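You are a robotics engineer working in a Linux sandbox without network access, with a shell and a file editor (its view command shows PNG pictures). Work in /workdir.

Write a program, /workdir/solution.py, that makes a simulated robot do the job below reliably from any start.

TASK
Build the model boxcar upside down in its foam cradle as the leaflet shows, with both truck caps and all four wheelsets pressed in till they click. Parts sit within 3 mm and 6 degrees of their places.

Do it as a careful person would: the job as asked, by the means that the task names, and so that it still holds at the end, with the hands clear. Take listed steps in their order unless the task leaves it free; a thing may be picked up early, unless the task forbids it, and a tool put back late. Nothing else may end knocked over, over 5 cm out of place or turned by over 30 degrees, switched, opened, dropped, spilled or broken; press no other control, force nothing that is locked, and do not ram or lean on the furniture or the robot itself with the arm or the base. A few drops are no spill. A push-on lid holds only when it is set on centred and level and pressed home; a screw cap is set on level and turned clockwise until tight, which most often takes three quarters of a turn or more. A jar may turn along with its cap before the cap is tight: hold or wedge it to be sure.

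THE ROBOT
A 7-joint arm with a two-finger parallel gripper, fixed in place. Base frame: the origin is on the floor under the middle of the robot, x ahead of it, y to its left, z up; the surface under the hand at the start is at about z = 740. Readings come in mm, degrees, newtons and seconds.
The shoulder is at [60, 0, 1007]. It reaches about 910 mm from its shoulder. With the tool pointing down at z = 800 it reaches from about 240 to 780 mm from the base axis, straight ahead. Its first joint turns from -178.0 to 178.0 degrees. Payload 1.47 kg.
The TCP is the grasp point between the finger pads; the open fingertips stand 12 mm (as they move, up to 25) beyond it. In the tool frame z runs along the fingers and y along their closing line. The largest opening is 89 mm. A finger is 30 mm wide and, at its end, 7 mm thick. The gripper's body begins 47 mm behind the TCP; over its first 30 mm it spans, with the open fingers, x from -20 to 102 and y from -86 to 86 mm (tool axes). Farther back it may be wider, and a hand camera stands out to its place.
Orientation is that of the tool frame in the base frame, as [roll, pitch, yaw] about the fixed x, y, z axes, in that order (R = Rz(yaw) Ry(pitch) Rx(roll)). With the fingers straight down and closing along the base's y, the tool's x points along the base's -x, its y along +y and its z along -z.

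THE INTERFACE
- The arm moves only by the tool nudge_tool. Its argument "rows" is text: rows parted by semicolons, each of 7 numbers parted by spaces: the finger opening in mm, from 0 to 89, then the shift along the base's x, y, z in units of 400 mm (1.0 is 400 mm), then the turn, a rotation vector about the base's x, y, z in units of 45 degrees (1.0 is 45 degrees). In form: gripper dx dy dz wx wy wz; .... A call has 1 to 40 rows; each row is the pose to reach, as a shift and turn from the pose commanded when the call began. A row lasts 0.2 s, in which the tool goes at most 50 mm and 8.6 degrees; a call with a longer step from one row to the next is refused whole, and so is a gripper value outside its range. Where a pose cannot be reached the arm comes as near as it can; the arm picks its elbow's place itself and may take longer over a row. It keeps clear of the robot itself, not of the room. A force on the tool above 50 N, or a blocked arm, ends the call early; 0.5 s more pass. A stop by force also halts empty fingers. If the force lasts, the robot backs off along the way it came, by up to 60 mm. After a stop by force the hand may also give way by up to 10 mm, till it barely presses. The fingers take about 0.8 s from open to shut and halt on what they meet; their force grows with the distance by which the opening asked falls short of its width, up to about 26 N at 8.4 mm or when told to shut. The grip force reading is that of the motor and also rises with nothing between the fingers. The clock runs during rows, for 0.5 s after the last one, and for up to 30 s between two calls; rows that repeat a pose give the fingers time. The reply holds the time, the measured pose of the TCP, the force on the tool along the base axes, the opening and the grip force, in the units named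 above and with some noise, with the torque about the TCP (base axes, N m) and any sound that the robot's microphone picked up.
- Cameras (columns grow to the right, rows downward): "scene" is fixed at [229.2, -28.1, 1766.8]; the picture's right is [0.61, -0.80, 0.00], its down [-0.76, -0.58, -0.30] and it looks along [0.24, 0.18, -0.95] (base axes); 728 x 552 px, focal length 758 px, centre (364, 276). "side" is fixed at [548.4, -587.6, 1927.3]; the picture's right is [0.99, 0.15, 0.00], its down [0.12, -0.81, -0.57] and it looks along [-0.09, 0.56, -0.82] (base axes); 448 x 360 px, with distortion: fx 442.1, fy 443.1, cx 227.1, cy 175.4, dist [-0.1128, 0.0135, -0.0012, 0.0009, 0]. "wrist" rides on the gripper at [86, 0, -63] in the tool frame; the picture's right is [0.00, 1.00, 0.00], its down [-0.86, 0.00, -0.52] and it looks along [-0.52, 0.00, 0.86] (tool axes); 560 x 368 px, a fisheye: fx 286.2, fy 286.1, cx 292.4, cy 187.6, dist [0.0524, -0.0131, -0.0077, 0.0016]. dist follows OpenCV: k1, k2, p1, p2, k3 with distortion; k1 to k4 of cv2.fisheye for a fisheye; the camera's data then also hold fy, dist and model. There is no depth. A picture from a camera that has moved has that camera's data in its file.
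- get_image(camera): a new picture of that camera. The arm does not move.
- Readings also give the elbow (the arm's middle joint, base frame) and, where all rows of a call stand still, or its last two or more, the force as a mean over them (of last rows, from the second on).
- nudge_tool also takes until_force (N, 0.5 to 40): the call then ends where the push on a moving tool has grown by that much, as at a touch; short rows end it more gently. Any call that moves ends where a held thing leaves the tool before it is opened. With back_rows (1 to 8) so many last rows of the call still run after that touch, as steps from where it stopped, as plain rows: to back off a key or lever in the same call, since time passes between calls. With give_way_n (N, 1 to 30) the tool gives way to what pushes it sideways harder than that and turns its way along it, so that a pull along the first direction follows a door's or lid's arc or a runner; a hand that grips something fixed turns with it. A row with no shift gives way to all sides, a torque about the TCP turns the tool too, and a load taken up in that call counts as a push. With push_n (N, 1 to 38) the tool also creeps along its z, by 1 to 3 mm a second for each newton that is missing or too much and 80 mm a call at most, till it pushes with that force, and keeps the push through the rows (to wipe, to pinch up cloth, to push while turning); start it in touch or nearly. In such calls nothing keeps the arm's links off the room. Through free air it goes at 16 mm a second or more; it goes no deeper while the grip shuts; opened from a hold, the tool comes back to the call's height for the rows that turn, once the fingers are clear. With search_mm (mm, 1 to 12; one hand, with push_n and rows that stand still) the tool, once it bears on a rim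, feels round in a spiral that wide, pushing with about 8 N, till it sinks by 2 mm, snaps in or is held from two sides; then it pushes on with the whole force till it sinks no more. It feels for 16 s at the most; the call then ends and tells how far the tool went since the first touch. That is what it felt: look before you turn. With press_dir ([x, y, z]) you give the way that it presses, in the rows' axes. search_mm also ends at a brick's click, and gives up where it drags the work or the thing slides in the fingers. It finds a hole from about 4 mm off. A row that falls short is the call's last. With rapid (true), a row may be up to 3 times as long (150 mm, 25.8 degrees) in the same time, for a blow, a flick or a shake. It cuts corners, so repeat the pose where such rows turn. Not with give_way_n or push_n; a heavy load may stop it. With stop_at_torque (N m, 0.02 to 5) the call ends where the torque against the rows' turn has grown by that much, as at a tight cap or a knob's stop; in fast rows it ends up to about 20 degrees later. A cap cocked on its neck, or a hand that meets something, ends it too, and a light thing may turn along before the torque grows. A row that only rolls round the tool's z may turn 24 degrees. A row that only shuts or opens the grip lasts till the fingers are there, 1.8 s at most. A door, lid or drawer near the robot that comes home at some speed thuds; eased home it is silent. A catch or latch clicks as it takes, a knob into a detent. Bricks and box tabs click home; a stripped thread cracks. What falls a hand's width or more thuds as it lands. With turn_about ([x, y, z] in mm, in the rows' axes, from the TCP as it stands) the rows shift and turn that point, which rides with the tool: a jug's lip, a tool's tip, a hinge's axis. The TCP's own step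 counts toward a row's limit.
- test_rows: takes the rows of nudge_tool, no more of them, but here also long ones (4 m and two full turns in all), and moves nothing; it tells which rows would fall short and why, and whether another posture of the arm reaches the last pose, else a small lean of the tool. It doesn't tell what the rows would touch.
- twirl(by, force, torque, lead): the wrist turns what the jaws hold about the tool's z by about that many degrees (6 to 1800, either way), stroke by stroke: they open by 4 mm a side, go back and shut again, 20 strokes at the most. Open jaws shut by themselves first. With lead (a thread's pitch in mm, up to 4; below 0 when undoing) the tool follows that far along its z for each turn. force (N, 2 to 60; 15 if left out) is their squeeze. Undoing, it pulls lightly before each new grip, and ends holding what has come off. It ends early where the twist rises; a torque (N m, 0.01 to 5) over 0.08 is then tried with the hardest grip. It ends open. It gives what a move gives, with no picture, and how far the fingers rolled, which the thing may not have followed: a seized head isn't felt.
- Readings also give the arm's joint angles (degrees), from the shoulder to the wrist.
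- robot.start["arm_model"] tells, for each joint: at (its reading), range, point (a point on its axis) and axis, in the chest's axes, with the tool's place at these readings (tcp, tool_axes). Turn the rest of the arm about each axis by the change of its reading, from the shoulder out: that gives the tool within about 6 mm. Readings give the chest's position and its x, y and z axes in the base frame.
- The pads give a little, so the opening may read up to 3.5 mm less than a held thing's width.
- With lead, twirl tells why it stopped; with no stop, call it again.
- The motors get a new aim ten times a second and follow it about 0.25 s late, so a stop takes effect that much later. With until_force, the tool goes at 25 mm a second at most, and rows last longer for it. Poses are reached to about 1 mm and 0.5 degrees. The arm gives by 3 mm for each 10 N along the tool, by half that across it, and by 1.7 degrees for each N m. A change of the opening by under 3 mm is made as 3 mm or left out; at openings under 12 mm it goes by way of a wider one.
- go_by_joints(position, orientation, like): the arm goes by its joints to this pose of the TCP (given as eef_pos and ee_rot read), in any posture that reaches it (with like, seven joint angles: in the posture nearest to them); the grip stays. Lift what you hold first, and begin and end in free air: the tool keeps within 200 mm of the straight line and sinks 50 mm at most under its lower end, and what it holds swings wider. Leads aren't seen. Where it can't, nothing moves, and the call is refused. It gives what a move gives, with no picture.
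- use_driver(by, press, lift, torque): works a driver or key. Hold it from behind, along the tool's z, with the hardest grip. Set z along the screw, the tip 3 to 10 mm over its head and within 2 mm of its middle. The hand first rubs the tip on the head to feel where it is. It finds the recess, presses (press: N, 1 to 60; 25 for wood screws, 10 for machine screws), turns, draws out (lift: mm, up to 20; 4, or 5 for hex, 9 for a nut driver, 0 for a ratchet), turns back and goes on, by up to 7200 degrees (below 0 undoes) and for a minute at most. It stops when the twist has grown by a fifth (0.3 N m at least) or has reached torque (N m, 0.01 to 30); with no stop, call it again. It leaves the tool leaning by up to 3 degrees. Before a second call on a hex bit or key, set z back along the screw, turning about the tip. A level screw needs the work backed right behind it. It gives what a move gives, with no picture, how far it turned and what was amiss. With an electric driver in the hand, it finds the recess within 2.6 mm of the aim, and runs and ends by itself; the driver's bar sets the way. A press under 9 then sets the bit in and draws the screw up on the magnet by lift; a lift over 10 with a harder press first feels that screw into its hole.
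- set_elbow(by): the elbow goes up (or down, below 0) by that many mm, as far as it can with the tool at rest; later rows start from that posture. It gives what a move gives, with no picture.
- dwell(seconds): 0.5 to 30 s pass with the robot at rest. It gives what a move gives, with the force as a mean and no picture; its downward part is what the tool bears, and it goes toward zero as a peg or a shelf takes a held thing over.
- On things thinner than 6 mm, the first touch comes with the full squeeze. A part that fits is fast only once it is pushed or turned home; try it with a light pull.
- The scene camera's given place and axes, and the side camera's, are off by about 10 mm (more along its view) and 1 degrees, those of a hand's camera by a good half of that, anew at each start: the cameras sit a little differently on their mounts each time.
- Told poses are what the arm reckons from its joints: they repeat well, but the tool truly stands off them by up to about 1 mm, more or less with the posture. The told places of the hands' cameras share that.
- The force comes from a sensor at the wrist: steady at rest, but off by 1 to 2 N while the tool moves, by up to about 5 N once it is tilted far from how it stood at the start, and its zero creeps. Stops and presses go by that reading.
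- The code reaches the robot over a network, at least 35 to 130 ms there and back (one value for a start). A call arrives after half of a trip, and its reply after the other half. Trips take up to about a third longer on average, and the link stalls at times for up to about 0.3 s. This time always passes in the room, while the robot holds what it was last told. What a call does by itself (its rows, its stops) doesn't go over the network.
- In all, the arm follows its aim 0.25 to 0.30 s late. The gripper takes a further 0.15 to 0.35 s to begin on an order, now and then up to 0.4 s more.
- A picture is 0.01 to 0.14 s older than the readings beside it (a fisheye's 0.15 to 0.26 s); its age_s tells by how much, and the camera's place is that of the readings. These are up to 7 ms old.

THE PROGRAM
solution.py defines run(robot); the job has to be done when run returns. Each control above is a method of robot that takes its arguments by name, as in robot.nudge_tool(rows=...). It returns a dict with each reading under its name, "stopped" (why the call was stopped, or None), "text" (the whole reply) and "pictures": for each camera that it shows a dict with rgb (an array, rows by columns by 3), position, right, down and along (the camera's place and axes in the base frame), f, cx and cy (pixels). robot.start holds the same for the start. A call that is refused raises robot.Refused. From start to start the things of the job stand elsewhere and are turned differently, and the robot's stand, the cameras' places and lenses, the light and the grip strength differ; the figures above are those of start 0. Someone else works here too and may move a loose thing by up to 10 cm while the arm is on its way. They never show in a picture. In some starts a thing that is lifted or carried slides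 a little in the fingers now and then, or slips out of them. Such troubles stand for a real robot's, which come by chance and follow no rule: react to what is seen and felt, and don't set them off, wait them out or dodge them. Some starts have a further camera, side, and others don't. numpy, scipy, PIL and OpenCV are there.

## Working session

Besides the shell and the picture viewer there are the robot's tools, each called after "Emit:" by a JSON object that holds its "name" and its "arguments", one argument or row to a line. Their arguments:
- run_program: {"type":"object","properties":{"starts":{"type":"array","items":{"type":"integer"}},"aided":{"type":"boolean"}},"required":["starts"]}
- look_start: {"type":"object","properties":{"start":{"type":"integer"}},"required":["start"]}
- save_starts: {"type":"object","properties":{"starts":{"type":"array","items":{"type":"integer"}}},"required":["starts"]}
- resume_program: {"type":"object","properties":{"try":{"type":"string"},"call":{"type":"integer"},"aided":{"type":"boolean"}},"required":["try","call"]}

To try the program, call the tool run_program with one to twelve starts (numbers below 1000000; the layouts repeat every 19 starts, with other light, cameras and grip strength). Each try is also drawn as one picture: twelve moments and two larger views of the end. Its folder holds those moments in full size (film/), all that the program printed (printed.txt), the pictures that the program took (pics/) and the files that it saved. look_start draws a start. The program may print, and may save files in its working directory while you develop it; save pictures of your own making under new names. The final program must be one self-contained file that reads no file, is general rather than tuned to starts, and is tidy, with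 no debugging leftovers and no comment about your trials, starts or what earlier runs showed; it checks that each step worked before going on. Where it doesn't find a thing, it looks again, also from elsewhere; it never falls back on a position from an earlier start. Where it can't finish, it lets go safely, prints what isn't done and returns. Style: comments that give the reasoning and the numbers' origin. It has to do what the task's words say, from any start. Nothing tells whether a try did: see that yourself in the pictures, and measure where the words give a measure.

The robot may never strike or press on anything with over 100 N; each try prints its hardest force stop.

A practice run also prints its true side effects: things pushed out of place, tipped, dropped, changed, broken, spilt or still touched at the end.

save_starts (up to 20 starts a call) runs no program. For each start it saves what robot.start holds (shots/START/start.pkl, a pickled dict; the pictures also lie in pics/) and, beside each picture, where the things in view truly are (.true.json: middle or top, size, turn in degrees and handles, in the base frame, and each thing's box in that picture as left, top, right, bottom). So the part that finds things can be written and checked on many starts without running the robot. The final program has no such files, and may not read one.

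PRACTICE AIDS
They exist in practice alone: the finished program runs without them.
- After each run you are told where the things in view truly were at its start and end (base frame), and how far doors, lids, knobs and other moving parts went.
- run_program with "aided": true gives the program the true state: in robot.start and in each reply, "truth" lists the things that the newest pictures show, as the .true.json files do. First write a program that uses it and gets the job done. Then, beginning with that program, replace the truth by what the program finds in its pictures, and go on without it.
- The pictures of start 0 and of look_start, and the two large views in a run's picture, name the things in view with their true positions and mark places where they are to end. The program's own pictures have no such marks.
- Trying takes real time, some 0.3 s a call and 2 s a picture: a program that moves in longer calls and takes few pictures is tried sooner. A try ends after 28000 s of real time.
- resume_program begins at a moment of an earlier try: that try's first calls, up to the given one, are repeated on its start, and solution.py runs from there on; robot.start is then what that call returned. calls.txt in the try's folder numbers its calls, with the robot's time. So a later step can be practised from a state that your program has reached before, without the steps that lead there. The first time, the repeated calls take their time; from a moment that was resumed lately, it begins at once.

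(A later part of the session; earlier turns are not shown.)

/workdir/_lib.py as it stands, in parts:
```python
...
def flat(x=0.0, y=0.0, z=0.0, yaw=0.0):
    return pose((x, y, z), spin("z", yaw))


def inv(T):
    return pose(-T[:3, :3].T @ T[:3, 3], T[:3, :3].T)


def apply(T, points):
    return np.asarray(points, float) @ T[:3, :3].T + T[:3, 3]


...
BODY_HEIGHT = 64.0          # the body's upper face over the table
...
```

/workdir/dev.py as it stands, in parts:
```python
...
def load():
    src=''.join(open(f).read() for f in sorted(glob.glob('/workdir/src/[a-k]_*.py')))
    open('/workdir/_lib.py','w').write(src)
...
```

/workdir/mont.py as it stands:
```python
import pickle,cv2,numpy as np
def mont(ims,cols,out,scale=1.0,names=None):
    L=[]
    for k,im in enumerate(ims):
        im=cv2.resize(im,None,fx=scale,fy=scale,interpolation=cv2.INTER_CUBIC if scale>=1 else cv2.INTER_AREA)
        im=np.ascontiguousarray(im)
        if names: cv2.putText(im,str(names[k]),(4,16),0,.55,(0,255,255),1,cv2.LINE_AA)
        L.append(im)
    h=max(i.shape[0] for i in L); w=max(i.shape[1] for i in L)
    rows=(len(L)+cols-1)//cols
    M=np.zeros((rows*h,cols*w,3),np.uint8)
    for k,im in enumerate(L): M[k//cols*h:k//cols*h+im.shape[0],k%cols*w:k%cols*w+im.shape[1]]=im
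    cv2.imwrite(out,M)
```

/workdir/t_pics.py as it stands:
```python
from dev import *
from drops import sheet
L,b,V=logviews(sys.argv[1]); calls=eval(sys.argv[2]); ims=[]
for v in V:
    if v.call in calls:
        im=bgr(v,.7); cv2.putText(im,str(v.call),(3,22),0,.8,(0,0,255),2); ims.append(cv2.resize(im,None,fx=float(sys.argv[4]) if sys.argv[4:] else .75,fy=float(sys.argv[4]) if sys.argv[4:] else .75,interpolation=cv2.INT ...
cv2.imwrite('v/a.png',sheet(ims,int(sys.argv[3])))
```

```bash
cd /workdir && cat src/i_stray.py src/h_find.py
```

```text
# ---------------------------------------------------------------- finding a part that lies any way up

FOAM = Shape([box(-125, 125, -39, 39, 0, 29)])
PAINTED = Shape([box(-114, 114, -28, 28, 29, BODY_HEIGHT)])


def grown(mask, cells):
    return cv2.dilate(mask.astype(np.uint8), np.ones((2 * cells + 1,) * 2)) > 0


def strangeness(plan, bench):
    """0 where the plan has the colour of what is known to be there, 1 where it has another."""
    eye = plan.view.camera()[:3, 3]
    layers = [(FOAM, bench.frame), (PAINTED, bench.frame)]
    layers += [(t.kind.shape, t.T) for t in sorted(bench.things, key=lambda t: t.middle()[2]) if t.score > 0.5]
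    rays, front = unit(plan.points - eye), np.where(plan.shown & bench.over_table(plan.points, 3), 0, -1)
    for k, (shape, T) in enumerate(layers, 1):
        corners = unit(apply(T, shape.corners) - eye)
        axis = unit(corners.mean(0))
        mask = plan.framed & (rays @ axis > (corners @ axis).min())
        mask[mask] = shape.hides(apply(inv(T), eye + 900 * rays[mask]), apply(inv(T), eye))
        front[mask] = k
    strange = (front >= 0).astype(np.float32)
    for k in np.unique(front[front >= 0]):
        usual, near = np.median(plan.tints[front == k], axis=0), grown(front == k, 2)
        light, red, blue = (plan.tints[near] - usual).T
        # Shadows and side faces are darker by up to a half, and a little paler.
        odd = np.max([ramp(light, 0.15, 0.3), ramp(-light, 0.6, 0.9),
                      ramp(np.hypot(red, blue) - 0.25 * norm(usual[1:]), 0.05, 0.11)], axis=0)
        strange[near] = np.minimum(strange[near], odd * (k == 0 or layers[k - 1][0] is not WHEELSET.shape))
    return cv2.medianBlur(strange, 3)


def votes_for(kind, plan, bench):
    """For a part speaks its own colour in a strange place; against it, a known thing of another colour."""
    strange = strangeness(plan, bench)
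    alike = np.maximum(plan.maps[kind], strange * (kind is WHEELSET))
    votes = plan.framed * (strange * alike - (1 - alike) * (1 - 0.7 * strange))
    # A patch that is much wider than the part is something else.
    around = cv2.GaussianBlur(np.maximum(votes, 0), (0, 0), 16 if kind is UNDERFRAME else 6)
    return (votes - 2 * np.maximum(around - 0.55, 0)).astype(np.float32)


def hints(kind, plan, bench):
    """Where a picture shows something of this kind's colour that isn't known: (strength, point)."""
    votes = cv2.GaussianBlur(np.maximum(votes_for(kind, plan, bench), 0), (0, 0), 3 + kind.high[0] / 15)
    eye, blocks = plan.view.camera()[:3, 3], bench.blocks()
    votes *= bench.over_table(plan.points, -5)
    for _ in range(4):
        at = np.unravel_index(votes.argmax(), votes.shape)
        # It lies where its line of sight first meets something.
        ray = np.linspace(eye, plan.points[at], 60)
        yield votes[at], ray[max(30, (~hidden(ray, eye, blocks)).sum() - 1)]
        votes[norm(plan.points - plan.points[at]) < 20 + kind.high[0]] = 0


class Hunt:
    """The search for a part's pose near a point, in pictures from several sides. It works on poses of the middle."""

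    def __init__(self, kind, near, views, bench):
        self.kind, self.near, self.bench, self.plans = kind, near, bench, [Plan(view, bench) for view in views]
        self.votes = [votes_for(kind, plan, bench) for plan in self.plans]
        self.rows = kind.shape.rows[RANDOM.permutation(len(kind.shape.rows))[:120]] - [kind.middle, *np.zeros((3, 3))]
        self.inner = self.rows[:, 0] - 0.8 * (self.rows[:, 2] + self.rows[:, 3])
        self.radii = np.sqrt((self.inner**2).mean(0).sum() - (self.inner**2).mean(0))  # about its three axes
        # The votes that the part's edges could win in plain sight.
        plain = Guess(pose(near - kind.middle), np.ones(6))
        self.full = max(30, sum(Sighting(view, kind.shape, plain).outline().share.sum() for view in views))

    def colour(self, points, votes):
        """The mean vote of the pictures on these points."""
        total = 0
        for plan, vote in zip(self.plans, votes):
            eye, corner = plan.view.camera()[:3, 3], plan.points[0, 0]
            rays = (points - eye) @ spin("z", plan.yaw)
            cells = (rays * ((corner - eye)[2] / rays[..., 2:]) + (eye - corner) @ spin("z", plan.yaw)) / plan.STEP
            total = total + cv2.remap(vote, cells[..., :2].astype(np.float32), None, cv2.INTER_LINEAR)
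        return total / len(votes) - 0.3 * np.clip(self.bench.level - points[..., 2], 0, 5)

    def edges(self, poses):
        """How well the part's edges lie on edges of the pictures, in each of these poses."""
        total = 0
        for plan in self.plans:
            T = inv(plan.view.camera()) @ poses
            rows = np.einsum("nij,mkj->knmi", T[:, :3, :3], self.rows, optimize=True)
            points = rows[0] + T[:, None, :3, 3]
            uv = plan.view.project(points)
            normals = unit(plan.view.project(points + 0.1 * rows[1]) - uv)[..., ::-1] * [1, -1]
            faces = ((rows[2:] * points).sum(-1) < 0).sum(0)
            tensor = cv2.remap(plan.view.tensor, uv.astype(np.float32), None, cv2.INTER_LINEAR)
            total = total + (sharpness(tensor, normals, 20) ** 2 * np.choose(faces, (0, 1, 0.5))).mean(1)
        return total / len(self.plans)

    def merit(self, poses, votes, sharp):
        points = np.swapaxes(poses[:, :3, :3] @ self.inner[:120 if sharp else 60].T, 1, 2) + poses[:, None, :3, 3]
        return self.colour(points, votes).mean(1) + (2 * self.edges(poses) if sharp else 0)

    def climb(self, poses, steps, blur, sharp):
        """Tries random moves of these sizes (mm) on each pose, and keeps what gains. The best come first."""
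        votes = [cv2.GaussianBlur(vote, (0, 0), blur) for vote in self.votes]
        merits = self.merit(poses, votes, sharp)
        for step in steps:
            moves = RANDOM.normal(size=(len(poses), 6)) * (RANDOM.random((len(poses), 6)) < 0.5)
            tried = poses @ twists(moves * step * np.r_[1, 1, 1, np.degrees(1 / self.radii)])
            gains = self.merit(tried, votes, sharp) - merits
            poses[gains > 0], merits = tried[gains > 0], merits + np.maximum(gains, 0)
        return poses[np.argsort(-merits)]

    def distinct(self, poses, count, apart):
        """The first few of these poses that differ by so much."""
        spreads = poses[:, :3, :3] * self.inner.var(0) @ np.swapaxes(poses[:, :3, :3], 1, 2)
        marks = np.c_[poses[:, :3, 3], spreads.reshape(-1, 9) / self.radii.max()]
        kept, left = [], np.arange(len(poses))
        while len(left) and len(kept) < count:
            kept.append(left[0])
            left = left[norm(marks[left] - marks[left[0]]) > apart]
        return poses[kept]

    def seeds(self, count=12000):
        """Random poses with a point of the part where the pictures agree on its colour."""
        steps = np.arange(-60, 60, 3.0)
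        floor = grid_of(self.near[0] + steps, self.near[1] + steps) + self.bench.level * UP
        points = np.vstack([floor + z * UP for z in np.arange(2, 100, 4.0)])
        chances = np.clip(self.colour(points, self.votes), 0.001, 1) ** 3 * np.exp(-norm(points - self.near) / 25)
        poses = twists(np.c_[np.zeros((count, 5)), RANDOM.uniform(-180, 180, count)])
        # Most parts land about upright.
        poses[:, :3, :3] = poses[:, :3, :3] @ Rotation.from_quat(
            RANDOM.normal(size=(count, 4)) + RANDOM.choice([0, 8], (count, 1)) * [0, 0, 0, 1]).as_matrix()
        poses[:, :3, 3] = RANDOM.choice(points.reshape(-1, 3), count, p=(chances / chances.sum()).ravel())
        return poses @ twists(np.c_[-RANDOM.choice(self.inner, count), np.zeros((count, 3))])

    def leads(self):
        """The best poses of a random search, on the colours first and then on the edges."""
        poses = self.climb(self.seeds(), [], 2, False)[:1000]
        poses = self.climb(poses, np.geomspace(5, 1, 50), 1, False)
        poses = self.climb(self.distinct(poses, 150, 2), np.geomspace(2, 0.5, 40), 0.5, True)
        # A part's outline looks much the same when it is turned over or end for end.
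        turns = np.array([pose(turn=turn) for turn in Rotation.create_group("O").as_matrix()])
        poses = (self.distinct(poses, 8, 3)[:, None] @ turns).reshape(-1, 4, 4)
        poses = self.climb(poses, np.geomspace(3, 1, 30), 1, False)
        return self.climb(poses[:100], np.geomspace(2, 0.4, 70), 0.5, True)[:8]

    def judge(self, T, askew=True):
        """Fits the part from this pose to all the pictures. Returns it as a thing, with its merit."""
        kind, bench, sightings = self.kind, self.bench, []
        guess = Guess(T @ pose(-kind.middle), [3, 3, 3, 8, 8, 8] if askew else [3, 3, 0.3, 0.01, 0.01, 8])
        known = [(t.kind.shape, t.T) for t in bench.things if norm(t.middle() - T[:3, 3]) < 60 + t.kind.high[0]]
        for plan in self.plans:
            screens = [Sighting(plan.view, shape, Guess(S, np.ones(6))) for shape, S in known + [(BODY, bench.body)]]
            sightings.append(Sighting(plan.view, kind.shape, guess, screens=screens))
        fit(sightings, [guess], (3, 2, 1.5, 1.5))
        thing = Thing(kind, kind.righted(guess.T), np.mean([s.agreement() for s in sightings]))
        thing.askew, thing.sure = askew, True
        # A part has to rest on something; the table's block is sunk by 3 mm.
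        thing.merit = (sum(s.evidence() for s in sightings) / self.full
                       + 0.3 * self.merit((guess.T @ pose(kind.middle))[None], self.votes, False)[0]
                       - 0.02 * max(0, clearance(thing.blocks(), bench.blocks()) - 5))
        return thing

    def find(self, expected=None):
        """The likeliest thing. An expected pose also tells between two that look alike."""
        def worth(thing):
            return thing.merit + (0 if expected is None else 0.02 * thing.T[:3, 2] @ expected[:3, 2])

        middle = pose(self.kind.middle)
        things = [] if expected is None else [self.judge(expected @ middle)]
        for _ in range(3):
            things += map(self.judge, self.leads())
            best = max(things, key=worth)
            if best.merit > 0.4:
                break
        best = max([best] + [self.judge(best.T @ middle @ pose(turn=spin(axis, 180))) for axis in "xyz"], key=worth)
        # If it lies about upright on the table, it is likeliest to lie quite so.
        height = self.bench.level + self.kind.middle[2] - self.kind.low[2]
        upright = self.judge(flat(*best.middle()[:2], height, yaw_of(best.T)), askew=False)
        self.dev = [round(t.merit, 2) for t in (best, upright)]
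        return upright if lean_of(best.T) < 20 and upright.merit > best.merit - 0.03 else best


def examine(pilot, kind, point, expected=None):
    """Looks at a place from three sides and enters the part that lies there. Tells whether there is one."""
    bench = pilot.bench
    for first in (True, False):
        views = [pilot.look_at(point, 260 if kind is UNDERFRAME else 180, side=bench.frame[:3, :3] @ unit(np.array(side)))
                 for side in ((0, -0.5, 0.87), (0.45, 0.05, 0.87), (-0.45, 0.05, 0.87))]
        if not any(views):
            return False
        hunt = Hunt(kind, point, [view for view in views if view], bench)
        thing = hunt.find(expected)
        dbg('examine', kind.name, apply(inv(bench.frame), point).round(), '->', apply(inv(bench.frame), thing.middle()).round(), 'askew' if thing.askew else 'flat', round(lean_of(thing.T)), hunt.dev, round(thing.score, 2))
        NOTE.setdefault('hunts', []).append((len(pilot.arm.robot.log), kind.name, point, expected, thing.T, sum(map(bool, views)), [(t.kind.name, t.T, t.score, t.fitted) for t in bench.things]))
        # A part in its true pose has a merit of 0.2 to 0.7; one that is fitted to something else, up to 0.15.
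        if thing.merit < 0.16 - 0.06 * first or not bench.over_table(thing.middle(), -5):
            return False
        if thing.merit > 0.3:
            break
        point, expected = thing.middle(), thing.T
    if thing.score < 0.5:
        return False
    bench.things = [t for t in bench.things if t.score > 0.5 or not t.overlaps(thing)] + [thing]
    return True


# ---------------------------------------------------------------- finding things

def ramp(values, low, high):
    return np.clip((values - low) / (high - low), 0, 1)


def grid_of(xs, ys):
    return np.dstack(np.broadcast_arrays(xs[None, :], ys[:, None], 0.0))


def plan_view(view, image, points):
    """A picture's values at a grid of points, and which of them the picture shows."""
    local = apply(inv(view.camera()), points)
    uv = view.project(local).astype(np.float32)
    shown = view.framed(uv) & (unit(local)[..., 2] > 0.4)
    return cv2.remap(image, uv, None, cv2.INTER_LINEAR), shown


def redness(view):
    """0 on the table, the cradle and paper, 1 on the body's paint, whatever the colour cast."""
    r, g = view.rgb[..., 0] + 10, view.rgb[..., 1] + 10
    excess = (r - g) / (r + g)
    return ramp(excess - np.median(excess), 0.08, 0.25).astype(np.float32)


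def red_oblong(views, height):
    """Where the views agree best on a red patch of the body's size at this height: (pose, score)."""
    xs, ys, step = np.arange(-300, 900, 4.0), np.arange(-900, 900, 4.0), 4.0
    points = grid_of(xs, ys) + height * UP
    red = sum(np.multiply(*plan_view(view, redness(view), points)) for view in views)
    around = grid_of(*[np.arange(-38, 39) * step] * 2)
    best = (None, -np.inf)
    for yaw in range(-90, 90, 5):
        x, y, _ = np.moveaxis(abs(around @ spin("z", yaw)), -1, 0)
        inside = (x < 114) & (y < 28)
        rim = (x < 134) & (y < 48) & ~inside
        scores = cv2.filter2D(red, -1, inside / inside.sum() - rim / rim.sum(), borderType=cv2.BORDER_CONSTANT)
        if scores.max() > best[1]:
            best = (pose(points.reshape(-1, 3)[scores.argmax()], spin("z", yaw)), scores.max())
    return best


def body_in(view, near):
    """The body's pose as this one view has it, or None. It is first fitted to the red alone."""
    T, score = red_oblong([view], near[2, 3])
    if score < 0.4 or norm(T[:3, 3] - near[:3, 3]) > 90:
        return None
    T = T @ flat(yaw=180 * round(wrap(yaw_of(near) - yaw_of(T)) / 180))
    guess = Guess(T, [30, 30, 12, 0.6, 0.6, 10])
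    in_red = copy.copy(view)
    in_red.tones = 60 * redness(view)[..., None]
    fit([Sighting(in_red, BODY, guess)], [guess], (24, 16, 10, 6, 4))
    sighting = Sighting(view, BODY, guess)
    fit([sighting], [guess], (3, 2, 1.5))
    return guess.T if sighting.agreement() > 0.5 else None


def calibrate(found, mount, near):
    """Fits the camera's mount and the body's pose, at its height, to (view, body in the camera's frame)s."""
    body = Guess(near, [30, 30, 0.001, 0.001, 0.001, 10])
    for view, seen in found:
        # Each view starts where it matches. Its slack is then drawn in to what the arm may be off by.
        view.slack = Guess(np.eye(4), [0.4, 0.4, 0.4, 0.05, 0.05, 0.05])
        view.slack.T = inv(view.tool) @ body.T @ inv(seen) @ inv(mount.T)
    sightings = [Sighting(view, BODY, body) for view, _ in found]
    fit(sightings, [body, mount] + [view.slack for view, _ in found], (2, 2, 2, 1.5, 1.5))
    return body.T, min(s.agreement() for s in sightings)


def hidden(points, eye, blocks):
    """Which points have one of the blocks between themselves and the eye."""
    result = np.zeros(points.shape[:-1], bool)
    for middle, *halves in blocks:
        to_block = np.linalg.inv(halves).astype(np.float32)
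        start = (eye - middle).astype(np.float32) @ to_block
        run = (points - eye).astype(np.float32) @ to_block + 1e-9
        t0, t1 = (-1 - start) / run, (1 - start) / run
        result |= np.maximum(np.minimum(t0, t1).max(-1), 0) < np.minimum(np.maximum(t0, t1).min(-1), 1)
    return result


def fingers_in(view):
    return placed(view.tool, [bounds(s) for s in finger_screen(round(view.opening)).blanks])


def line_score(view, points, along):
    """How well each point lies on an edge of the picture that runs in its direction: 0 to 1."""
    tensor, shown = plan_view(view, view.tensor, points)
    normals = unit(view.pixels(points + along) - view.pixels(points))[..., ::-1] * [1, -1]
    return shown * sharpness(tensor, normals, 2) ** 6


SWELL = np.array([[1.0], [1.015], [1.07], [1.05]])  # takes in the cradle's dark rim


def find_leaflet(views, bench):
    """The leaflet's foot, and whether it has no rival. At each of its lower corners three straight edges meet."""
    corners, merits, cradle = [], [], placed(bench.frame, CRADLE * SWELL)
    for side in SIDES:
        spots = grid_of(side * np.arange(60, 360, 2.0), np.arange(42, 130, 2.0)).reshape(-1, 3)
        scores = 1.0
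        for way, length in (((-side, 0, 0), 70), ((0, 1, 0), 110), (LEAFLET_LEAN[:3, 2], 150)):
            points = apply(bench.frame, spots[:, None] + np.outer(np.linspace(4, length, 16), way))
            scores *= 0.1 + sum(line_score(view, points, bench.frame[:3, :3] @ way)
                                * ~hidden(points + UP, view.camera()[:3, 3], cradle) for view in views).mean(1)
        best = np.argsort(scores)[-500:]
        corners.append(spots[best])
        merits.append(scores[best])
    spans = corners[1][None] - corners[0][:, None]
    pairs = np.outer(*merits) * (abs(norm(spans) - LEAFLET_WIDTH) < 3)
    left, right = np.unravel_index(pairs.argmax(), pairs.shape)
    rival = pairs[norm(corners[0] - corners[0][left]) > 15].max()
    middle, (x, y, _) = (corners[0][left] + corners[1][right]) / 2, spans[left, right]
    return bench.frame @ flat(*middle, np.degrees(np.arctan2(y, x))), pairs.max() > 2 * rival


class Plan:
    """A picture laid flat on the table, as maps of how it differs from the bare table's colour."""

    STEP, HEIGHT = 1.5, 6.0

    def __init__(self, view, bench):
        self.view, self.yaw, eye = view, yaw_of(bench.frame), view.camera()[:3, 3]
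        x, y, z = apply(inv(bench.frame), eye)
        xs, ys = (np.arange(max(low - 12, at - 1.3 * z), min(high + 12, at + 1.3 * z), self.STEP)
                  for at, low, high in zip((x, y), TABLE_LOW, TABLE_HIGH))
        self.points = apply(bench.frame, grid_of(xs, ys) + self.HEIGHT * UP)
        logs, shown = plan_view(view, np.log(cv2.GaussianBlur(view.rgb, (0, 0), 0.7) + 6), self.points)
        shown &= unit(eye - self.points)[..., 2] > 0.6
        shown[shown] = ~hidden(self.points[shown], eye, fingers_in(view))
        self.framed = shown.copy()
        fixed = np.vstack([placed(bench.frame, np.vstack([CRADLE * SWELL, FURNITURE[2:]])), bench.leaflet_blocks()])
        shown[shown] = ~hidden(self.points[shown], eye, fixed)
        self.shown, self.open = shown, shown.copy()
        # The table's edge and the cradle's rim are dark lines like an axle, so no part is sought on them.
        self.inner = bench.over_table(self.points, 6) & (abs(apply(inv(bench.frame), self.points)[..., :2]) > (132, 47)).any(-1)
        r, g, b = np.moveaxis(logs, -1, 0)
        tints = np.dstack([g, r - g, b - (r + g) / 2])
        # The table's own colour: first its median, then a local mean over what is near that median.
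        table = shown & bench.over_table(self.points, 3)
        usual = np.median(tints[table], axis=0) if table.any() else np.zeros(3)
        bare = (table & (abs(tints - usual) < (0.8, 0.05, 0.06)).all(-1)).astype(np.float32)[..., None]
        sums = cv2.GaussianBlur(np.dstack([tints * bare, bare]), (0, 0), 8)
        self.tints = tints - (sums[..., :3] + 0.01 * usual) / (sums[..., 3:] + 0.01)
        light, red, blue = np.moveaxis(self.tints, -1, 0)
        grey, dark = ramp(blue, 0.05, 0.12), ramp(-light, 0.2, 0.7)
        self.maps = {UNDERFRAME: grey * dark, TRUCK: grey * ramp(-light, 0.1, 0.4),
                     WEIGHT: ramp(blue, 0.03, 0.09) * ramp(light, -0.9, -0.5), CAP: ramp(blue, 0.02, 0.08) * ramp(light, -0.25, 0.05),
                     COUPLER: ramp(red, 0.17, 0.3) * ramp(-light, 0.1, 0.3), WHEELSET: dark * ramp(-red, -0.25, -0.15),
                     HOLDER: ramp(-blue, 0.08, 0.15) * ramp(light, -0.6, -0.3)}

    def shows(self, points, steepness):
        """Which spots of the table are in the picture, seen from at least so steeply above (a sine)."""
        corner = self.points[0, 0]
        j, i, _ = np.moveaxis(np.round((points - corner) @ spin("z", self.yaw) / self.STEP).astype(int), -1, 0)
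        inside = (i >= 0) & (i < self.shown.shape[0]) & (j >= 0) & (j < self.shown.shape[1])
        steep = unit(self.view.camera()[:3, 3] - points)[..., 2] > steepness
        return inside & steep & self.shown[i * inside, j * inside]

    def worth(self, thing):
        """How far this picture is to be trusted on a thing: all of it in view, from above and near."""
        ray = self.view.camera()[:3, 3] - thing.middle()
        whole = self.shows(apply(thing.T, thing.kind.shape.corners), 0).mean()
        return whole * unit(ray)[2] ** 0.5 * (200 / max(norm(ray), 200)) ** 0.3

    def strike_out(self, thing):
        """Takes a thing that has been recognised out of the maps."""
        blocks, eye = thing.blocks(), self.view.camera()[:3, 3]
        blocks[:, 1:] += 2 * unit(blocks[:, 1:])
        near = norm(self.points - thing.middle()) < norm(thing.kind.high - thing.kind.low)
        self.open[near] &= ~hidden(2 * self.points[near] - eye, eye, blocks)  # sight lines run on to the table

    def seeds(self, kind):
        """Poses where the kind's outline from above matches its map best, with scores up to 1."""
        values = (self.maps[kind] * self.open).astype(np.float32)
        yaws = np.arange(0, kind.period or 1, 4 if kind in (UNDERFRAME, HOLDER) else 10)
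        scores = np.array([cv2.filter2D(values, -1, stencil(kind, yaw), borderType=cv2.BORDER_CONSTANT)
                           for yaw in yaws])
        best = scores.max(0) * self.inner
        for _ in range(2 * kind.count + 2):
            at = np.unravel_index(best.argmax(), best.shape)
            if best[at] < 0.25:
                return
            yaw = self.yaw + yaws[scores[:, at[0], at[1]].argmax()]
            yield flat(*self.points[at] - self.HEIGHT * UP, yaw) @ flat(-kind.middle[0], 0, -kind.low[2]), best[at]
            best[norm(self.points - self.points[at]) < 14] = 0


@functools.lru_cache(None)
def stencil(kind, yaw):
    """Weights that add up what lies within a part's outline from above and take off its rim."""
    reach = int(norm((kind.high - kind.middle)[:2]) / Plan.STEP) + 5
    points = grid_of(*[np.arange(-reach, reach + 1) * Plan.STEP] * 2) @ spin("z", yaw) + kind.middle - 50 * UP
    # A wheelset's bright wheels may be of any shade, so only its axle counts.
    solids = kind.shape.solids
    inside, whole = (np.any([s.hides(points.reshape(-1, 3), 1e5 * UP) for s in some], axis=0).reshape(points.shape[:2])
                     for some in (solids[:1] if kind is WHEELSET else solids, solids))
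    near, far = (cv2.dilate(mask.astype(np.uint8), cv2.getStructuringElement(cv2.MORPH_ELLIPSE, (n, n))) > 0
                 for mask, n in ((whole, 3), (inside, 9)))
    rim = far & ~near
    return (inside / inside.sum() - rim / rim.sum()).astype(np.float32)


@functools.lru_cache(None)
def moves_within(x, y, turn):
    return [flat(dx, dy, 0, yaw) for dx in np.arange(-x, x + 1) for dy in np.arange(-y, y + 1)
            for yaw in np.unique(np.linspace(-turn, turn, 5))]


def settle(view, kind, T):
    """Fits a part that lies on the table, from about this pose: (pose, agreement of its outline)."""
    # A wheelset may lie with one wheel up on its wooden holder.
    spread = [4, 4, 1.5, 5, 0.01, 10] if kind is WHEELSET else [4, 4, 0.3, 0.01, 0.01, 10]
    sighting, size = Sighting(view, kind.shape, Guess(T, spread)), kind.high - kind.low
    sighting.hunt(moves_within(max(7, size[0] // 14), 6, min(kind.period, 360 / norm(size) * 1.2)))
    return sighting.guess.T, sighting.agreement()


def fit_in_hand(view, kind, planned):
    """The sighting of a held part. The pads set its middle, roll and heading; along them it may have slid."""
    small, reach = kind in (CAP, WHEELSET), max(8, kind.high[0] // 4)
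    guess = Guess(planned, [4, 0.4, 0.3 if small else 1, 0.3, 0.3 if small else 1, 2 if kind is COUPLER else 0.3])
    sighting = Sighting(view, kind.shape, guess, held=True)
    sighting.hunt([flat(x, 0, -z) for x in np.arange(-reach, reach + 0.1, 0.5) for z in range(0, 1 if small else 9, 2)], 4)
    # The picture doesn't tell how far away a small part is. A grasp is right to within 2 mm along
    # the pads, so a part that seems further off than that has slid up or down instead.
    along = (inv(planned) @ guess.T)[0, 3]
    if small and abs(along) > 2.5:
        eye = apply(inv(guess.T), view.mount.T[:3, 3])
        guess.T = guess.prior = guess.T @ pose(eye * -along / eye[0])
    return sighting


def spot(plan, bench):
    """The loose things that one picture shows."""
    view, things = plan.view, []
    for kind in KINDS:
        for T, match in plan.seeds(kind):
            # A coupler's two ends look much alike from afar.
            ends = [T, T @ flat(2 * kind.middle[0], yaw=180)] if kind is COUPLER else [T]
            T, agreement = max((settle(view, kind, end) for end in ends), key=lambda result: result[1])
            thing = Thing(kind, T, agreement * min(1.0, match / 0.6))
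            if thing.score > 0.45 and bench.over_table(thing.middle(), -5):
                sure = thing.score > 0.65
                thing.score *= plan.worth(thing)
                if sure and kind is not HOLDER:
                    plan.strike_out(thing)
                if thing.score > 0.25:
                    things.append(thing)
    return things


def notice(view, bench):
    """Brings what is known of the loose things up to date with a picture."""
    plan = Plan(view, bench)
    new = spot(plan, bench)
    bench.unseen[plan.shows(bench.cells, 0.75)] = 0
    old = [t for t in bench.things if not (t.fitted or t.askew)]
    for thing in old[:]:
        twins = [t for t in new if t.kind is thing.kind and norm(t.middle() - thing.middle()) < 12]
        twin = max(twins, key=lambda t: t.score, default=None)
        if twin:
            new.remove(twin)
            if twin.score > 0.8 * thing.score:
                thing.T, thing.score = twin.T, twin.score
        elif plan.shows(apply(thing.T, thing.kind.shape.corners), 0.75).all():
            if settle(view, thing.kind, thing.T)[1] < 0.6 or thing.score < 0.5:
                old.remove(thing)
    kept = [t for t in bench.things if t.askew]
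    for thing in sorted(old + new, key=lambda t: (-t.score * t.kind.bulk() ** 0.15)):
        if not any(thing.overlaps(other) for other in kept):
            kept.append(thing)
    bench.things = [t for t in bench.things if t.fitted] + kept
    return plan
```

```bash
cd /workdir && awk '$1>=520' runs/023_start203/dev.txt | grep -v "search.*\[\]$\|measure\| off " | cut -c1-150 | awk 'NR<=75'
```

```text
521 down False 0.17
522 shut 36.7 37.4
528 LOST wheelset [-61.61 -47.42 156.66]
541 examine wheelset [-42.  11.  80.] -> [-83.   7.  75.] askew 6 [0.12, -0.03] 0.48
550 examine wheelset [-83.   7.  75.] -> [-70.   8.  76.] askew 5 [0.14, -0.02] 0.49
559 examine wheelset [-83.  22.  89.] -> [-70.   7.  77.] askew 0 [0.16, -0.0] 0.48
568 examine wheelset [-70.   7.  77.] -> [-78.  10.  56.] askew 12 [0.13, -0.03] 0.36
584 examine wheelset [-68.  -9.  68.] -> [-74.  11.  62.] askew 12 [0.14, 0.02] 0.42
593 examine wheelset [-74.  11.  62.] -> [-78.   7.  76.] askew 5 [0.13, -0.02] 0.42
606 examine wheelset [-82. -23.  90.] -> [-58.  -2.  58.] askew 31 [0.11, -0.1] 0.53
615 examine wheelset [-58.  -2.  58.] -> [-80.   8.  75.] askew 11 [0.15, 0.04] 0.41
624 examine wheelset [-16.  12.  78.] -> [-75.   7.  76.] askew 5 [0.18, -0.05] 0.52
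633 examine wheelset [-75.   7.  76.] -> [-70.  10.  61.] askew 12 [0.13, 0.01] 0.44
645 examine wheelset [-76.  25.  67.] -> [-74.   7.  74.] askew 0 [0.15, -0.09] 0.5
655 examine wheelset [-74.   7.  74.] -> [-76.   7.  78.] askew 8 [0.12, 0.0] 0.44
673 examine wheelset [-51. -31.  33.] -> [-42.   3.  65.] askew 5 [0.09, 0.0] 0.44
682 examine wheelset [-91. -31.  33.] -> [-67.  -8.  71.] askew 43 [0.12, -0.04] 0.39
691 examine wheelset [-67.  -8.  71.] -> [-77.  12.  60.] askew 12 [0.15, 0.04] 0.32
703 examine wheelset [-111.    1.   75.] -> [-67.  10.  61.] askew 9 [0.15, -0.03] 0.5
712 examine wheelset [-67.  10.  61.] -> [-74.   9.  68.] askew 9 [0.16, -0.02] 0.49
724 examine wheelset [51.  2. 75.] -> [94.  9. 71.] askew 9 [0.12, -0.05] 0.44
733 examine wheelset [94.  9. 71.] -> [90.  7. 76.] askew 3 [0.17, -0.04] 0.48
742 examine wheelset [90. 24. 90.] -> [83.  7. 84.] askew 1 [0.12, -0.04] 0.39
751 examine wheelset [83.  7. 84.] -> [88.  7. 81.] askew 10 [0.13, -0.03] 0.46
763 examine wheelset [-121.   32.   32.] -> [-82.   6.  78.] askew 2 [0.12, -0.12] 0.39
773 examine wheelset [-82.   6.  78.] -> [-74.   9.  62.] askew 6 [0.11, -0.02] 0.44
785 examine wheelset [123. -37.  33.] -> [56. -2. 57.] askew 36 [0.14, -0.04] 0.55
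794 examine wheelset [56. -2. 57.] -> [101. -11.  11.] flat 0 [0.11, 0.09] 0.0
803 examine wheelset [396. -55.  14.] -> [402. -37.  11.] flat 0 [0.18, 0.19] 0.77
814 examine wheelset [402. -37.  11.] -> [402. -37.  11.] askew 1 [0.21, 0.16] 0.76
818 approach wheelset pinch w37 tilt 0 incline -1 cost 4 rel 1
821 down False 0.84
822 shut 38.6 37.40000000000032
827 set down [343.53 -24.05  25.13] lean 0 -> 0 True 2.1 38.6
840 examine wheelset [360. -29.  10.] -> [312. -16.  12.] askew 1 [0.19, 0.11] 0.71
849 examine wheelset [312. -16.  12.] -> [312. -15.  11.] askew 1 [0.27, 0.24] 0.77
852 approach wheelset pinch w37 tilt 0 incline 1 cost 4 rel 1
855 down False -0.58
856 shut 36.7 37.400000000000205
860 set down [296.6    4.48  38.34] lean 0 -> 1 False 0.5 36.7
872 examine wheelset [300.   1.  10.] -> [299.   2.  11.] askew 1 [0.27, 0.22] 0.75
881 examine wheelset [299.   2.  11.] -> [299.   2.  11.] askew 1 [0.28, 0.23] 0.76
884 approach wheelset pinch w37 tilt 0 incline -1 cost 4 rel 1
887 down False -0.08
888 shut 36.7 37.400000000000205
892 set down [296.45   4.68  38.34] lean 0 -> 1 True 1.7 36.7
904 examine wheelset [300.   1.  10.] -> [301.   0.  11.] flat 0 [0.23, 0.21] 0.74
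913 examine wheelset [301.   0.  11.] -> [301.   0.  11.] flat 0 [0.22, 0.22] 0.72
916 approach wheelset w37.4 turn 0 tilt 0 slide 0 skew 0 moved [-0.74  0.6   1.11  0.16  0.   -0.53] agree 0.79 True
919 down False 0.1
920 shut 36.7 37.4
930 sunk wheelset at the left end 2.78
944 sunk wheelset at the left end 1.03
951 check wheelset at the left end slack [ 1.26 -1.12  0.11 -0.06] body 0.84 truck [(1.8, 0.72)] [-0.02  0.08  0.69  0.9   0.01 -1.12] 0.74
961 press wheelset at the left end -0.1 15.5 ['snap'] -2.1
966 approach wheelset w37.4 turn 0 tilt 0 slide 0 skew 0 moved [-1.23 -0.34  0.05  0.47  0.   -0.91] agree 0.77 True
969 down False -0.18
970 shut 37.1 37.4
976 LOST wheelset [-97.77 -70.51 156.26]
980 search wheelset [-98.72 -69.73] [0.75]
983 approach wheelset w37.4 turn 180 tilt 0 slide 0 skew 0 moved [-0.01  0.28  1.63  1.46 -0.01  1.75] agree 0.79 True
986 down False 0.17
987 shut 37.1 37.4
997 sunk wheelset at the left end -0.62
1003 check wheelset at the left end slack [ 1.2  -0.96  0.1  -0.05] body 0.78 truck [(2.2, 0.81)] [ 0.09  0.15 -0.19 -0.09 -0.   -0.12] 0.78
1012 press wheelset at the left end -0.1 14.0 ['snap'] -1.9
1017 approach wheelset w37.4 turn 0 tilt 34 slide 0 skew 0 moved [-0.6   0.31  0.88  1.98 -0.02 -0.24] agree 0.74 True
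1020 down False -0.17
1021 shut 37.1 37.4
1030 sunk wheelset at the right end -0.65
1036 check wheelset at the right end slack [-0.24  1.07  0.13 -0.09] body 0.90 truck [(-0.0, 0.76)] [ 0.23  0.23  0.17 -1.12  0.    0.95] 0.72
1045 press wheelset at the right end -0.2 14.0 ['snap'] -1.9
1050 approach wheelset w37.4 turn 0 tilt 0 slide 0 skew 0 moved [ 2.61 -6.38 -0.9   4.32  0.   -2.08] agree 0.39 False
1053 approach wheelset w37.4 turn 0 tilt -24 slide 0 skew 0 moved [ 3.15  4.04 -0.29  1.71 -0.11 -6.7 ] agree 0.37 True
1062 examine wheelset [217. -78.  13.] -> [ 99. -21.  27.] askew 26 [0.06, 0.0] 0.56
```

```bash
cd /workdir && cat runs/023_start212/printed.txt | cut -c1-200; awk '$1>=255' runs/023_start212/dev.txt | grep -v "search.*\[\]$\| off " | cut -c1-170 | tail -75
```

```text
LOST steel weight 77
UPSET coupler 90
LOST coupler 194
LOST coupler 267
LOST wheelset 589
LOST wheelset 606
Stopped: the truck frame at the left end stands askew.
Not done: wheelset at the left end, wheelset at the right end, wheelset at the right end.
cpu 311 calls 835 pics 139
503 measure slack [ 0.99  1.02 -0.02  0.1 ] body 0.77 truck [(1.2, 0.58)] hand [-0.39  0.87  0.17 -0.07  0.11  0.  ] 0.79
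506 measure slack [1.05 0.97 0.03 0.08] body 0.74 truck [(1.4, 0.59)] hand [-0.48  1.    0.15 -0.05  0.09  0.  ] 0.86
507 sunk truck cap at the right end 0.54
513 check truck cap at the right end slack [ 1.8   1.14 -0.12 -0.04] body 0.86 truck [(-0.2, 0.73)] [ 0.4  -0.19  2.02 -0.04  0.29 -0.01] 0.93
520 press truck cap at the right end 1.7 11.0 ['snap'] 0.6
525 approach wheelset w37.4 turn 0 tilt 0 slide 0 skew 0 moved [-2.66  1.19 -1.03 -1.51  0.02 -0.5 ] agree 0.63 True
528 down False 0.25
529 shut 38.0 37.4
535 measure slack [ 0.4  -0.99 -0.17  0.07] body 0.84 truck [(0.2, 0.74)] hand [-0.61  0.61 -0.04  0.17  0.   -0.17] 0.69
538 measure slack [ 0.75 -1.12 -0.    0.06] body 0.88 truck [(0.1, 0.72)] hand [-0.08  0.67 -0.32  0.13  0.   -0.29] 0.68
541 measure slack [ 0.4  -1.22 -0.08  0.07] body 0.88 truck [(-0.1, 0.73)] hand [-0.09  0.64 -0.33  0.18 -0.   -0.03] 0.66
542 sunk wheelset at the left end -0.08
548 check wheelset at the left end slack [ 0.52 -1.22 -0.38  0.02] body 0.85 truck [(0.6, 0.69)] [-0.52  0.98 -0.06 -2.12  0.01  1.46] 0.57
558 press wheelset at the left end -0.2 15.5 ['snap'] -2.2
563 approach wheelset w21 turn 270 tilt 24 slide 0 skew 0 moved [-0.98 -0.11  0.03  0.02 -0.   -0.51] agree 0.77 True
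566 down True 0.26
568 shut 20.9 21
572 set down [253.15 -35.99  29.6 ] lean 24 -> 0 True 0.4 20.9
579 approach wheelset w37.4 turn 0 tilt 0 slide 0 skew 0 moved [ 3.93 -0.2  -1.41 -0.89 -0.01  0.62] agree 0.68 True
582 down False 0.22
583 shut 37.1 37.4
589 LOST wheelset [ 123.89 -139.48   97.26]
593 search wheelset [ 123.78 -138.55] [0.63]
596 approach wheelset w37.4 turn 0 tilt 0 slide 0 skew 0 moved [-1.16  0.11 -0.2  -1.57  0.02  0.73] agree 0.72 True
599 down False 0.05
600 shut 36.8 37.4
606 LOST wheelset [-98.09   0.19 156.26]
621 examine wheelset [-99.   7.  68.] -> [-80.   7.  81.] askew 7 [0.17, -0.04] 0.47
630 examine wheelset [-80.   7.  81.] -> [-100.   -8.   73.] askew 2 [0.16, -0.0] 0.5
642 search wheelset [-201.08   57.26] [0.42]
645 approach wheelset w21 turn 90 tilt 43 slide 5 skew 0 moved [-0.83 -0.13 -2.23 -0.17  0.    0.12] agree 0.74 True
648 down True 3.46
654 approach wheelset w37.4 turn 0 tilt 34 slide -5 skew -30 moved [-0.72  2.78  0.94  2.44 -0.02  0.39] agree 0.66 True
657 down False 0.64
658 shut 14.8 37.4
672 examine wheelset [383. 111.   9.] -> [457.  63.  42.] askew 30 [-0.07, -0.14] 0.33
676 approach wheelset w37.4 turn 180 tilt -12 slide 0 skew 0 moved [ 8.76  5.92 -0.33 -0.11  0.    0.57] agree 0.11 True
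689 examine wheelset [256. 106.   6.] -> [239. 102.  14.] askew 19 [-0.14, -0.27] 0.27
692 search wheelset [224.31  50.28] [0.64, 0.62]
695 approach wheelset w21 turn 90 tilt 43 slide 5 skew 0 moved [-0.58  0.25 -2.33 -0.96  0.01  1.34] agree 0.74 True
698 down True 3.21
710 examine wheelset [256. 106.   6.] -> [257. 105.  11.] flat 0 [-0.11, -0.01] 0.61
714 approach wheelset w21 turn 270 tilt 34 slide 5 skew 30 moved [ 0.68  4.26 -0.83 -5.24 -0.27 -3.15] agree 0.65 True
717 down False -0.08
718 shut 19.1 21
723 set down [253.84 -32.34  29.76] lean 34 -> 0 True -0.0 19.1
730 approach wheelset w37.4 turn 0 tilt 0 slide 0 skew 0 moved [-4.01 -2.63 -1.68  0.7   0.03  4.36] agree 0.67 True
733 down False -0.2
734 shut 37.1 37.4
739 measure slack [-0.02  0.47  0.   -0.24] body 0.39 truck [(0.6, 0.48)] hand [-0.4   0.82 -0.52  0.09 -0.   -0.22] 0.71
742 measure slack [ 0.14  0.17 -0.05 -0.48] body 0.36 truck [(8.3, 0.52)] hand [-0.5   0.62 -0.13  0.2   0.   -0.17] 0.65
745 measure slack [-0.26 -0.18  0.    0.12] body 0.34 truck [(8.3, 0.48)] hand [-2.16 -0.21 -0.93  0.16 -0.   -0.66] 0.58
748 measure slack [ 0.55 -0.39  0.04 -0.08] body 0.46 truck [(0.6, 0.54)] hand [-1.16  0.76  0.31  0.02  0.   -0.46] 0.67
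750 sunk wheelset at the left end 5.22
753 measure slack [-0.49  0.22  0.   -0.3 ] body 0.40 truck [(0.6, 0.49)] hand [ 0.82  0.03 -0.72  0.47  0.   -0.07] 0.61
756 measure slack [ 0.44  0.4  -0.01 -0.31] body 0.37 truck [(0.6, 0.48)] hand [ 0.87  0.07 -1.2   0.37  0.   -0.11] 0.68
759 measure slack [ 0.04 -0.24  0.02 -0.14] body 0.43 truck [(0.6, 0.48)] hand [ 0.84  0.04 -1.03  0.33  0.    0.05] 0.64
762 measure slack [ 0.52 -0.72 -0.14  0.01] body 0.84 truck [(0.6, 0.44)] hand [ 1.24  0.09 -0.62  0.68  0.    0.03] 0.6
764 sunk wheelset at the left end 10.37
767 measure slack [ 0.66 -0.95 -0.03 -0.03] body 0.77 truck [(0.6, 0.45)] hand [ 1.65  0.12 -0.22  0.44  0.   -0.06] 0.63
770 measure slack [ 0.18 -0.7  -0.02  0.36] body 0.61 truck [(0.6, 0.43)] hand [ 1.5   0.11 -0.35  0.43 -0.   -0.06] 0.58
773 measure slack [ 0.31 -0.25  0.03  0.4 ] body 0.59 truck [(0.6, 0.49)] hand [ 1.65  0.04 -0.19  0.68  0.   -0.  ] 0.61
776 measure slack [ 0.64 -0.76  0.11  0.16] body 0.64 truck [(0.6, 0.5)] hand [ 1.37 -0.02 -0.13  0.32  0.   -0.24] 0.59
778 sunk wheelset at the left end 10.65
781 measure slack [ 0.81 -1.05 -0.04 -0.1 ] body 0.78 truck [(0.6, 0.47)] hand [ 1.75  0.   -0.38  0.59  0.    0.26] 0.62
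784 measure slack [ 1.19 -1.08 -0.07 -0.19] body 0.80 truck [(-15.7, 0.5)] hand [ 1.66  0.02 -0.57  0.62  0.    0.03] 0.6
788 set down [-180.      1.     38.14] lean 0 -> 0 True -1.6 38.9
794 final slack [ 1.13 -1.05 -0.24 -0.24] body 0.84 truck [(-15.7, 0.48)]
799 square -3.7429350236491814 51.6
804 final slack [ 1.19 -0.33 -0.25 -0.17] body 0.85 truck [(-15.7, 0.49)]
809 square -3.7429350236491814 52.8
814 final slack [ 1.14 -0.13 -0.23 -0.1 ] body 0.82 truck [(-15.7, 0.43)]
819 square -3.7429350236491814 51.9
824 final slack [ 0.98 -0.31 -0.26 -0.14] body 0.78 truck [(-15.7, 0.43)]
829 square -3.7429350236491814 53.1
```

```bash
cd /workdir && cat > t_slips.py <<'E'
from dev import *
import pickle,glob
tot=0
for run in sorted(glob.glob('runs/0*_start*')):
    if run[5:8] in sys.argv[1].split(',') or run[5:8]<sys.argv[2]: continue
    try: L=pickle.load(open(run+'/log.pkl','rb')); F=L['note']['body']@flat(z=-BODY_HEIGHT)
    except Exception as e: continue
    tot+=1; last=None; shut=None; path=0
    for i,(n,kw,r) in enumerate(L['log'],1):
        if 'eef_pos' not in r: continue
        p=np.array(r['eef_pos'])
        if last is not None:
            if r['width']<last['width']-3 and r['width']>2 and r['gripper_force']>8 and last['gripper_force']<8: shut=(r['time_s'],p); 
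            if 'left the tool' in str(r['stopped']):
                print(run[5:],i,'w',last['width'],'->',r['width'],'at',apply(inv(F),p).round(),'from',apply(inv(F),shut[1]).round() if shut else None,'dt %.1f'%(r['time_s']-shut[0]) if shut else '',r.get('heard') or '')
        last=r
print(tot)
E
python t_slips.py 023 010; ls runs | cut -c1-3 | uniq -c | tr '\n' ' '
```

```text
012_start40 67 w 30.0 -> 0.0 at [ -0. -45. 122.] from [-168.  -91.   30.] dt 5.4 
012_start53 179 w 16.7 -> 0.0 at [-80.   0. 116.] from [-321. -181.   26.] dt 10.3 
015_start58 143 w 16.8 -> 0.0 at [ 80. -80. 116.] from [-312. -168.   26.] dt 6.0 
015_start60 43 w 22.4 -> 0.0 at [-252.   76.   59.] from [-252.   77.   31.] dt 1.5 
015_start60 59 w 22.1 -> 0.0 at [-257.   33.   37.] from [-249.   59.   28.] dt 9.5 
015_start61 123 w 16.8 -> 0.0 at [-79.  -0. 116.] from [-212.  -14.   26.] dt 7.5 
015_start63 130 w 16.8 -> 0.0 at [-79.  -0. 112.] from [-282.  -20.   27.] dt 12.3 
015_start63 132 w 0.0 -> 0.0 at [-81.   0. 129.] from [-282.  -20.   27.] dt 13.3 
015_start66 138 w 16.8 -> 0.0 at [ 80. -67. 116.] from [-133. -111.   26.] dt 7.2 
015_start69 165 w 16.8 -> 0.0 at [-17. -87.  63.] from [-18. -87.  27.] dt 2.3 
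020_start40 69 w 30.0 -> 0.0 at [ -1.  -0. 121.] from [-167.  -92.   30.] dt 6.3 
020_start40 170 w 12.0 -> 0.0 at [ 131. -100.  117.] from [-309.    1.   27.] dt 9.8 
020_start40 368 w 48.1 -> 35.9 at [360. -29.  58.] from [360. -29.  29.] dt 1.5 
020_start60 89 w 30.1 -> 0.0 at [ -0.  -6. 122.] from [   2. -156.   31.] dt 11.5 
020_start70 132 w 54.4 -> 40.8 at [ -9. -87.  72.] from [-14. -66.  24.] dt 4.8 
022_start200 104 w 12.0 -> 0.0 at [-119. -142.   72.] from [-114. -168.   26.] dt 4.5 
022_start201 322 w 37.6 -> 19.6 at [ -98. -140.   77.] from [ 274. -158.   37.] dt 7.4 
022_start208 315 w 38.1 -> 0.0 at [  40. -118.   72.] from [ 104. -138.   37.] dt 3.9 
022_start210 54 w 22.0 -> 0.0 at [-184.   13.   56.] from [-184.   13.   27.] dt 1.4 
022_start210 314 w 37.2 -> 18.8 at [  68. -138.   72.] from [ 162. -176.   37.] dt 4.1 
50
      1 002       1 003       1 004       1 005       2 006      10 007       1 008       1 009       1 010       1 011       4 012       1 013       1 014      12 015       1 016      12 020       8 021      12 022       6 023 
```

```bash
cd /workdir && python t_pics.py runs/023_start212 "range(607,645)" 3 && awk '$1>=600 && $1<=645' runs/023_start212/dev.txt | cut -c1-170
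```

```text
600 shut 36.8 37.4
606 LOST wheelset [-98.09   0.19 156.26]
611 search wheelset [-98.52  -0.2 ] []
621 examine wheelset [-99.   7.  68.] -> [-80.   7.  81.] askew 7 [0.17, -0.04] 0.47
630 examine wheelset [-80.   7.  81.] -> [-100.   -8.   73.] askew 2 [0.16, -0.0] 0.5
633 search wheelset [-209.5     1.74] []
636 search wheelset [-74.67 -43.63] []
639 search wheelset [-74.29  47.09] []
642 search wheelset [-201.08   57.26] [0.42]
645 approach wheelset w21 turn 90 tilt 43 slide 5 skew 0 moved [-0.83 -0.13 -2.23 -0.17  0.    0.12] agree 0.74 True
```

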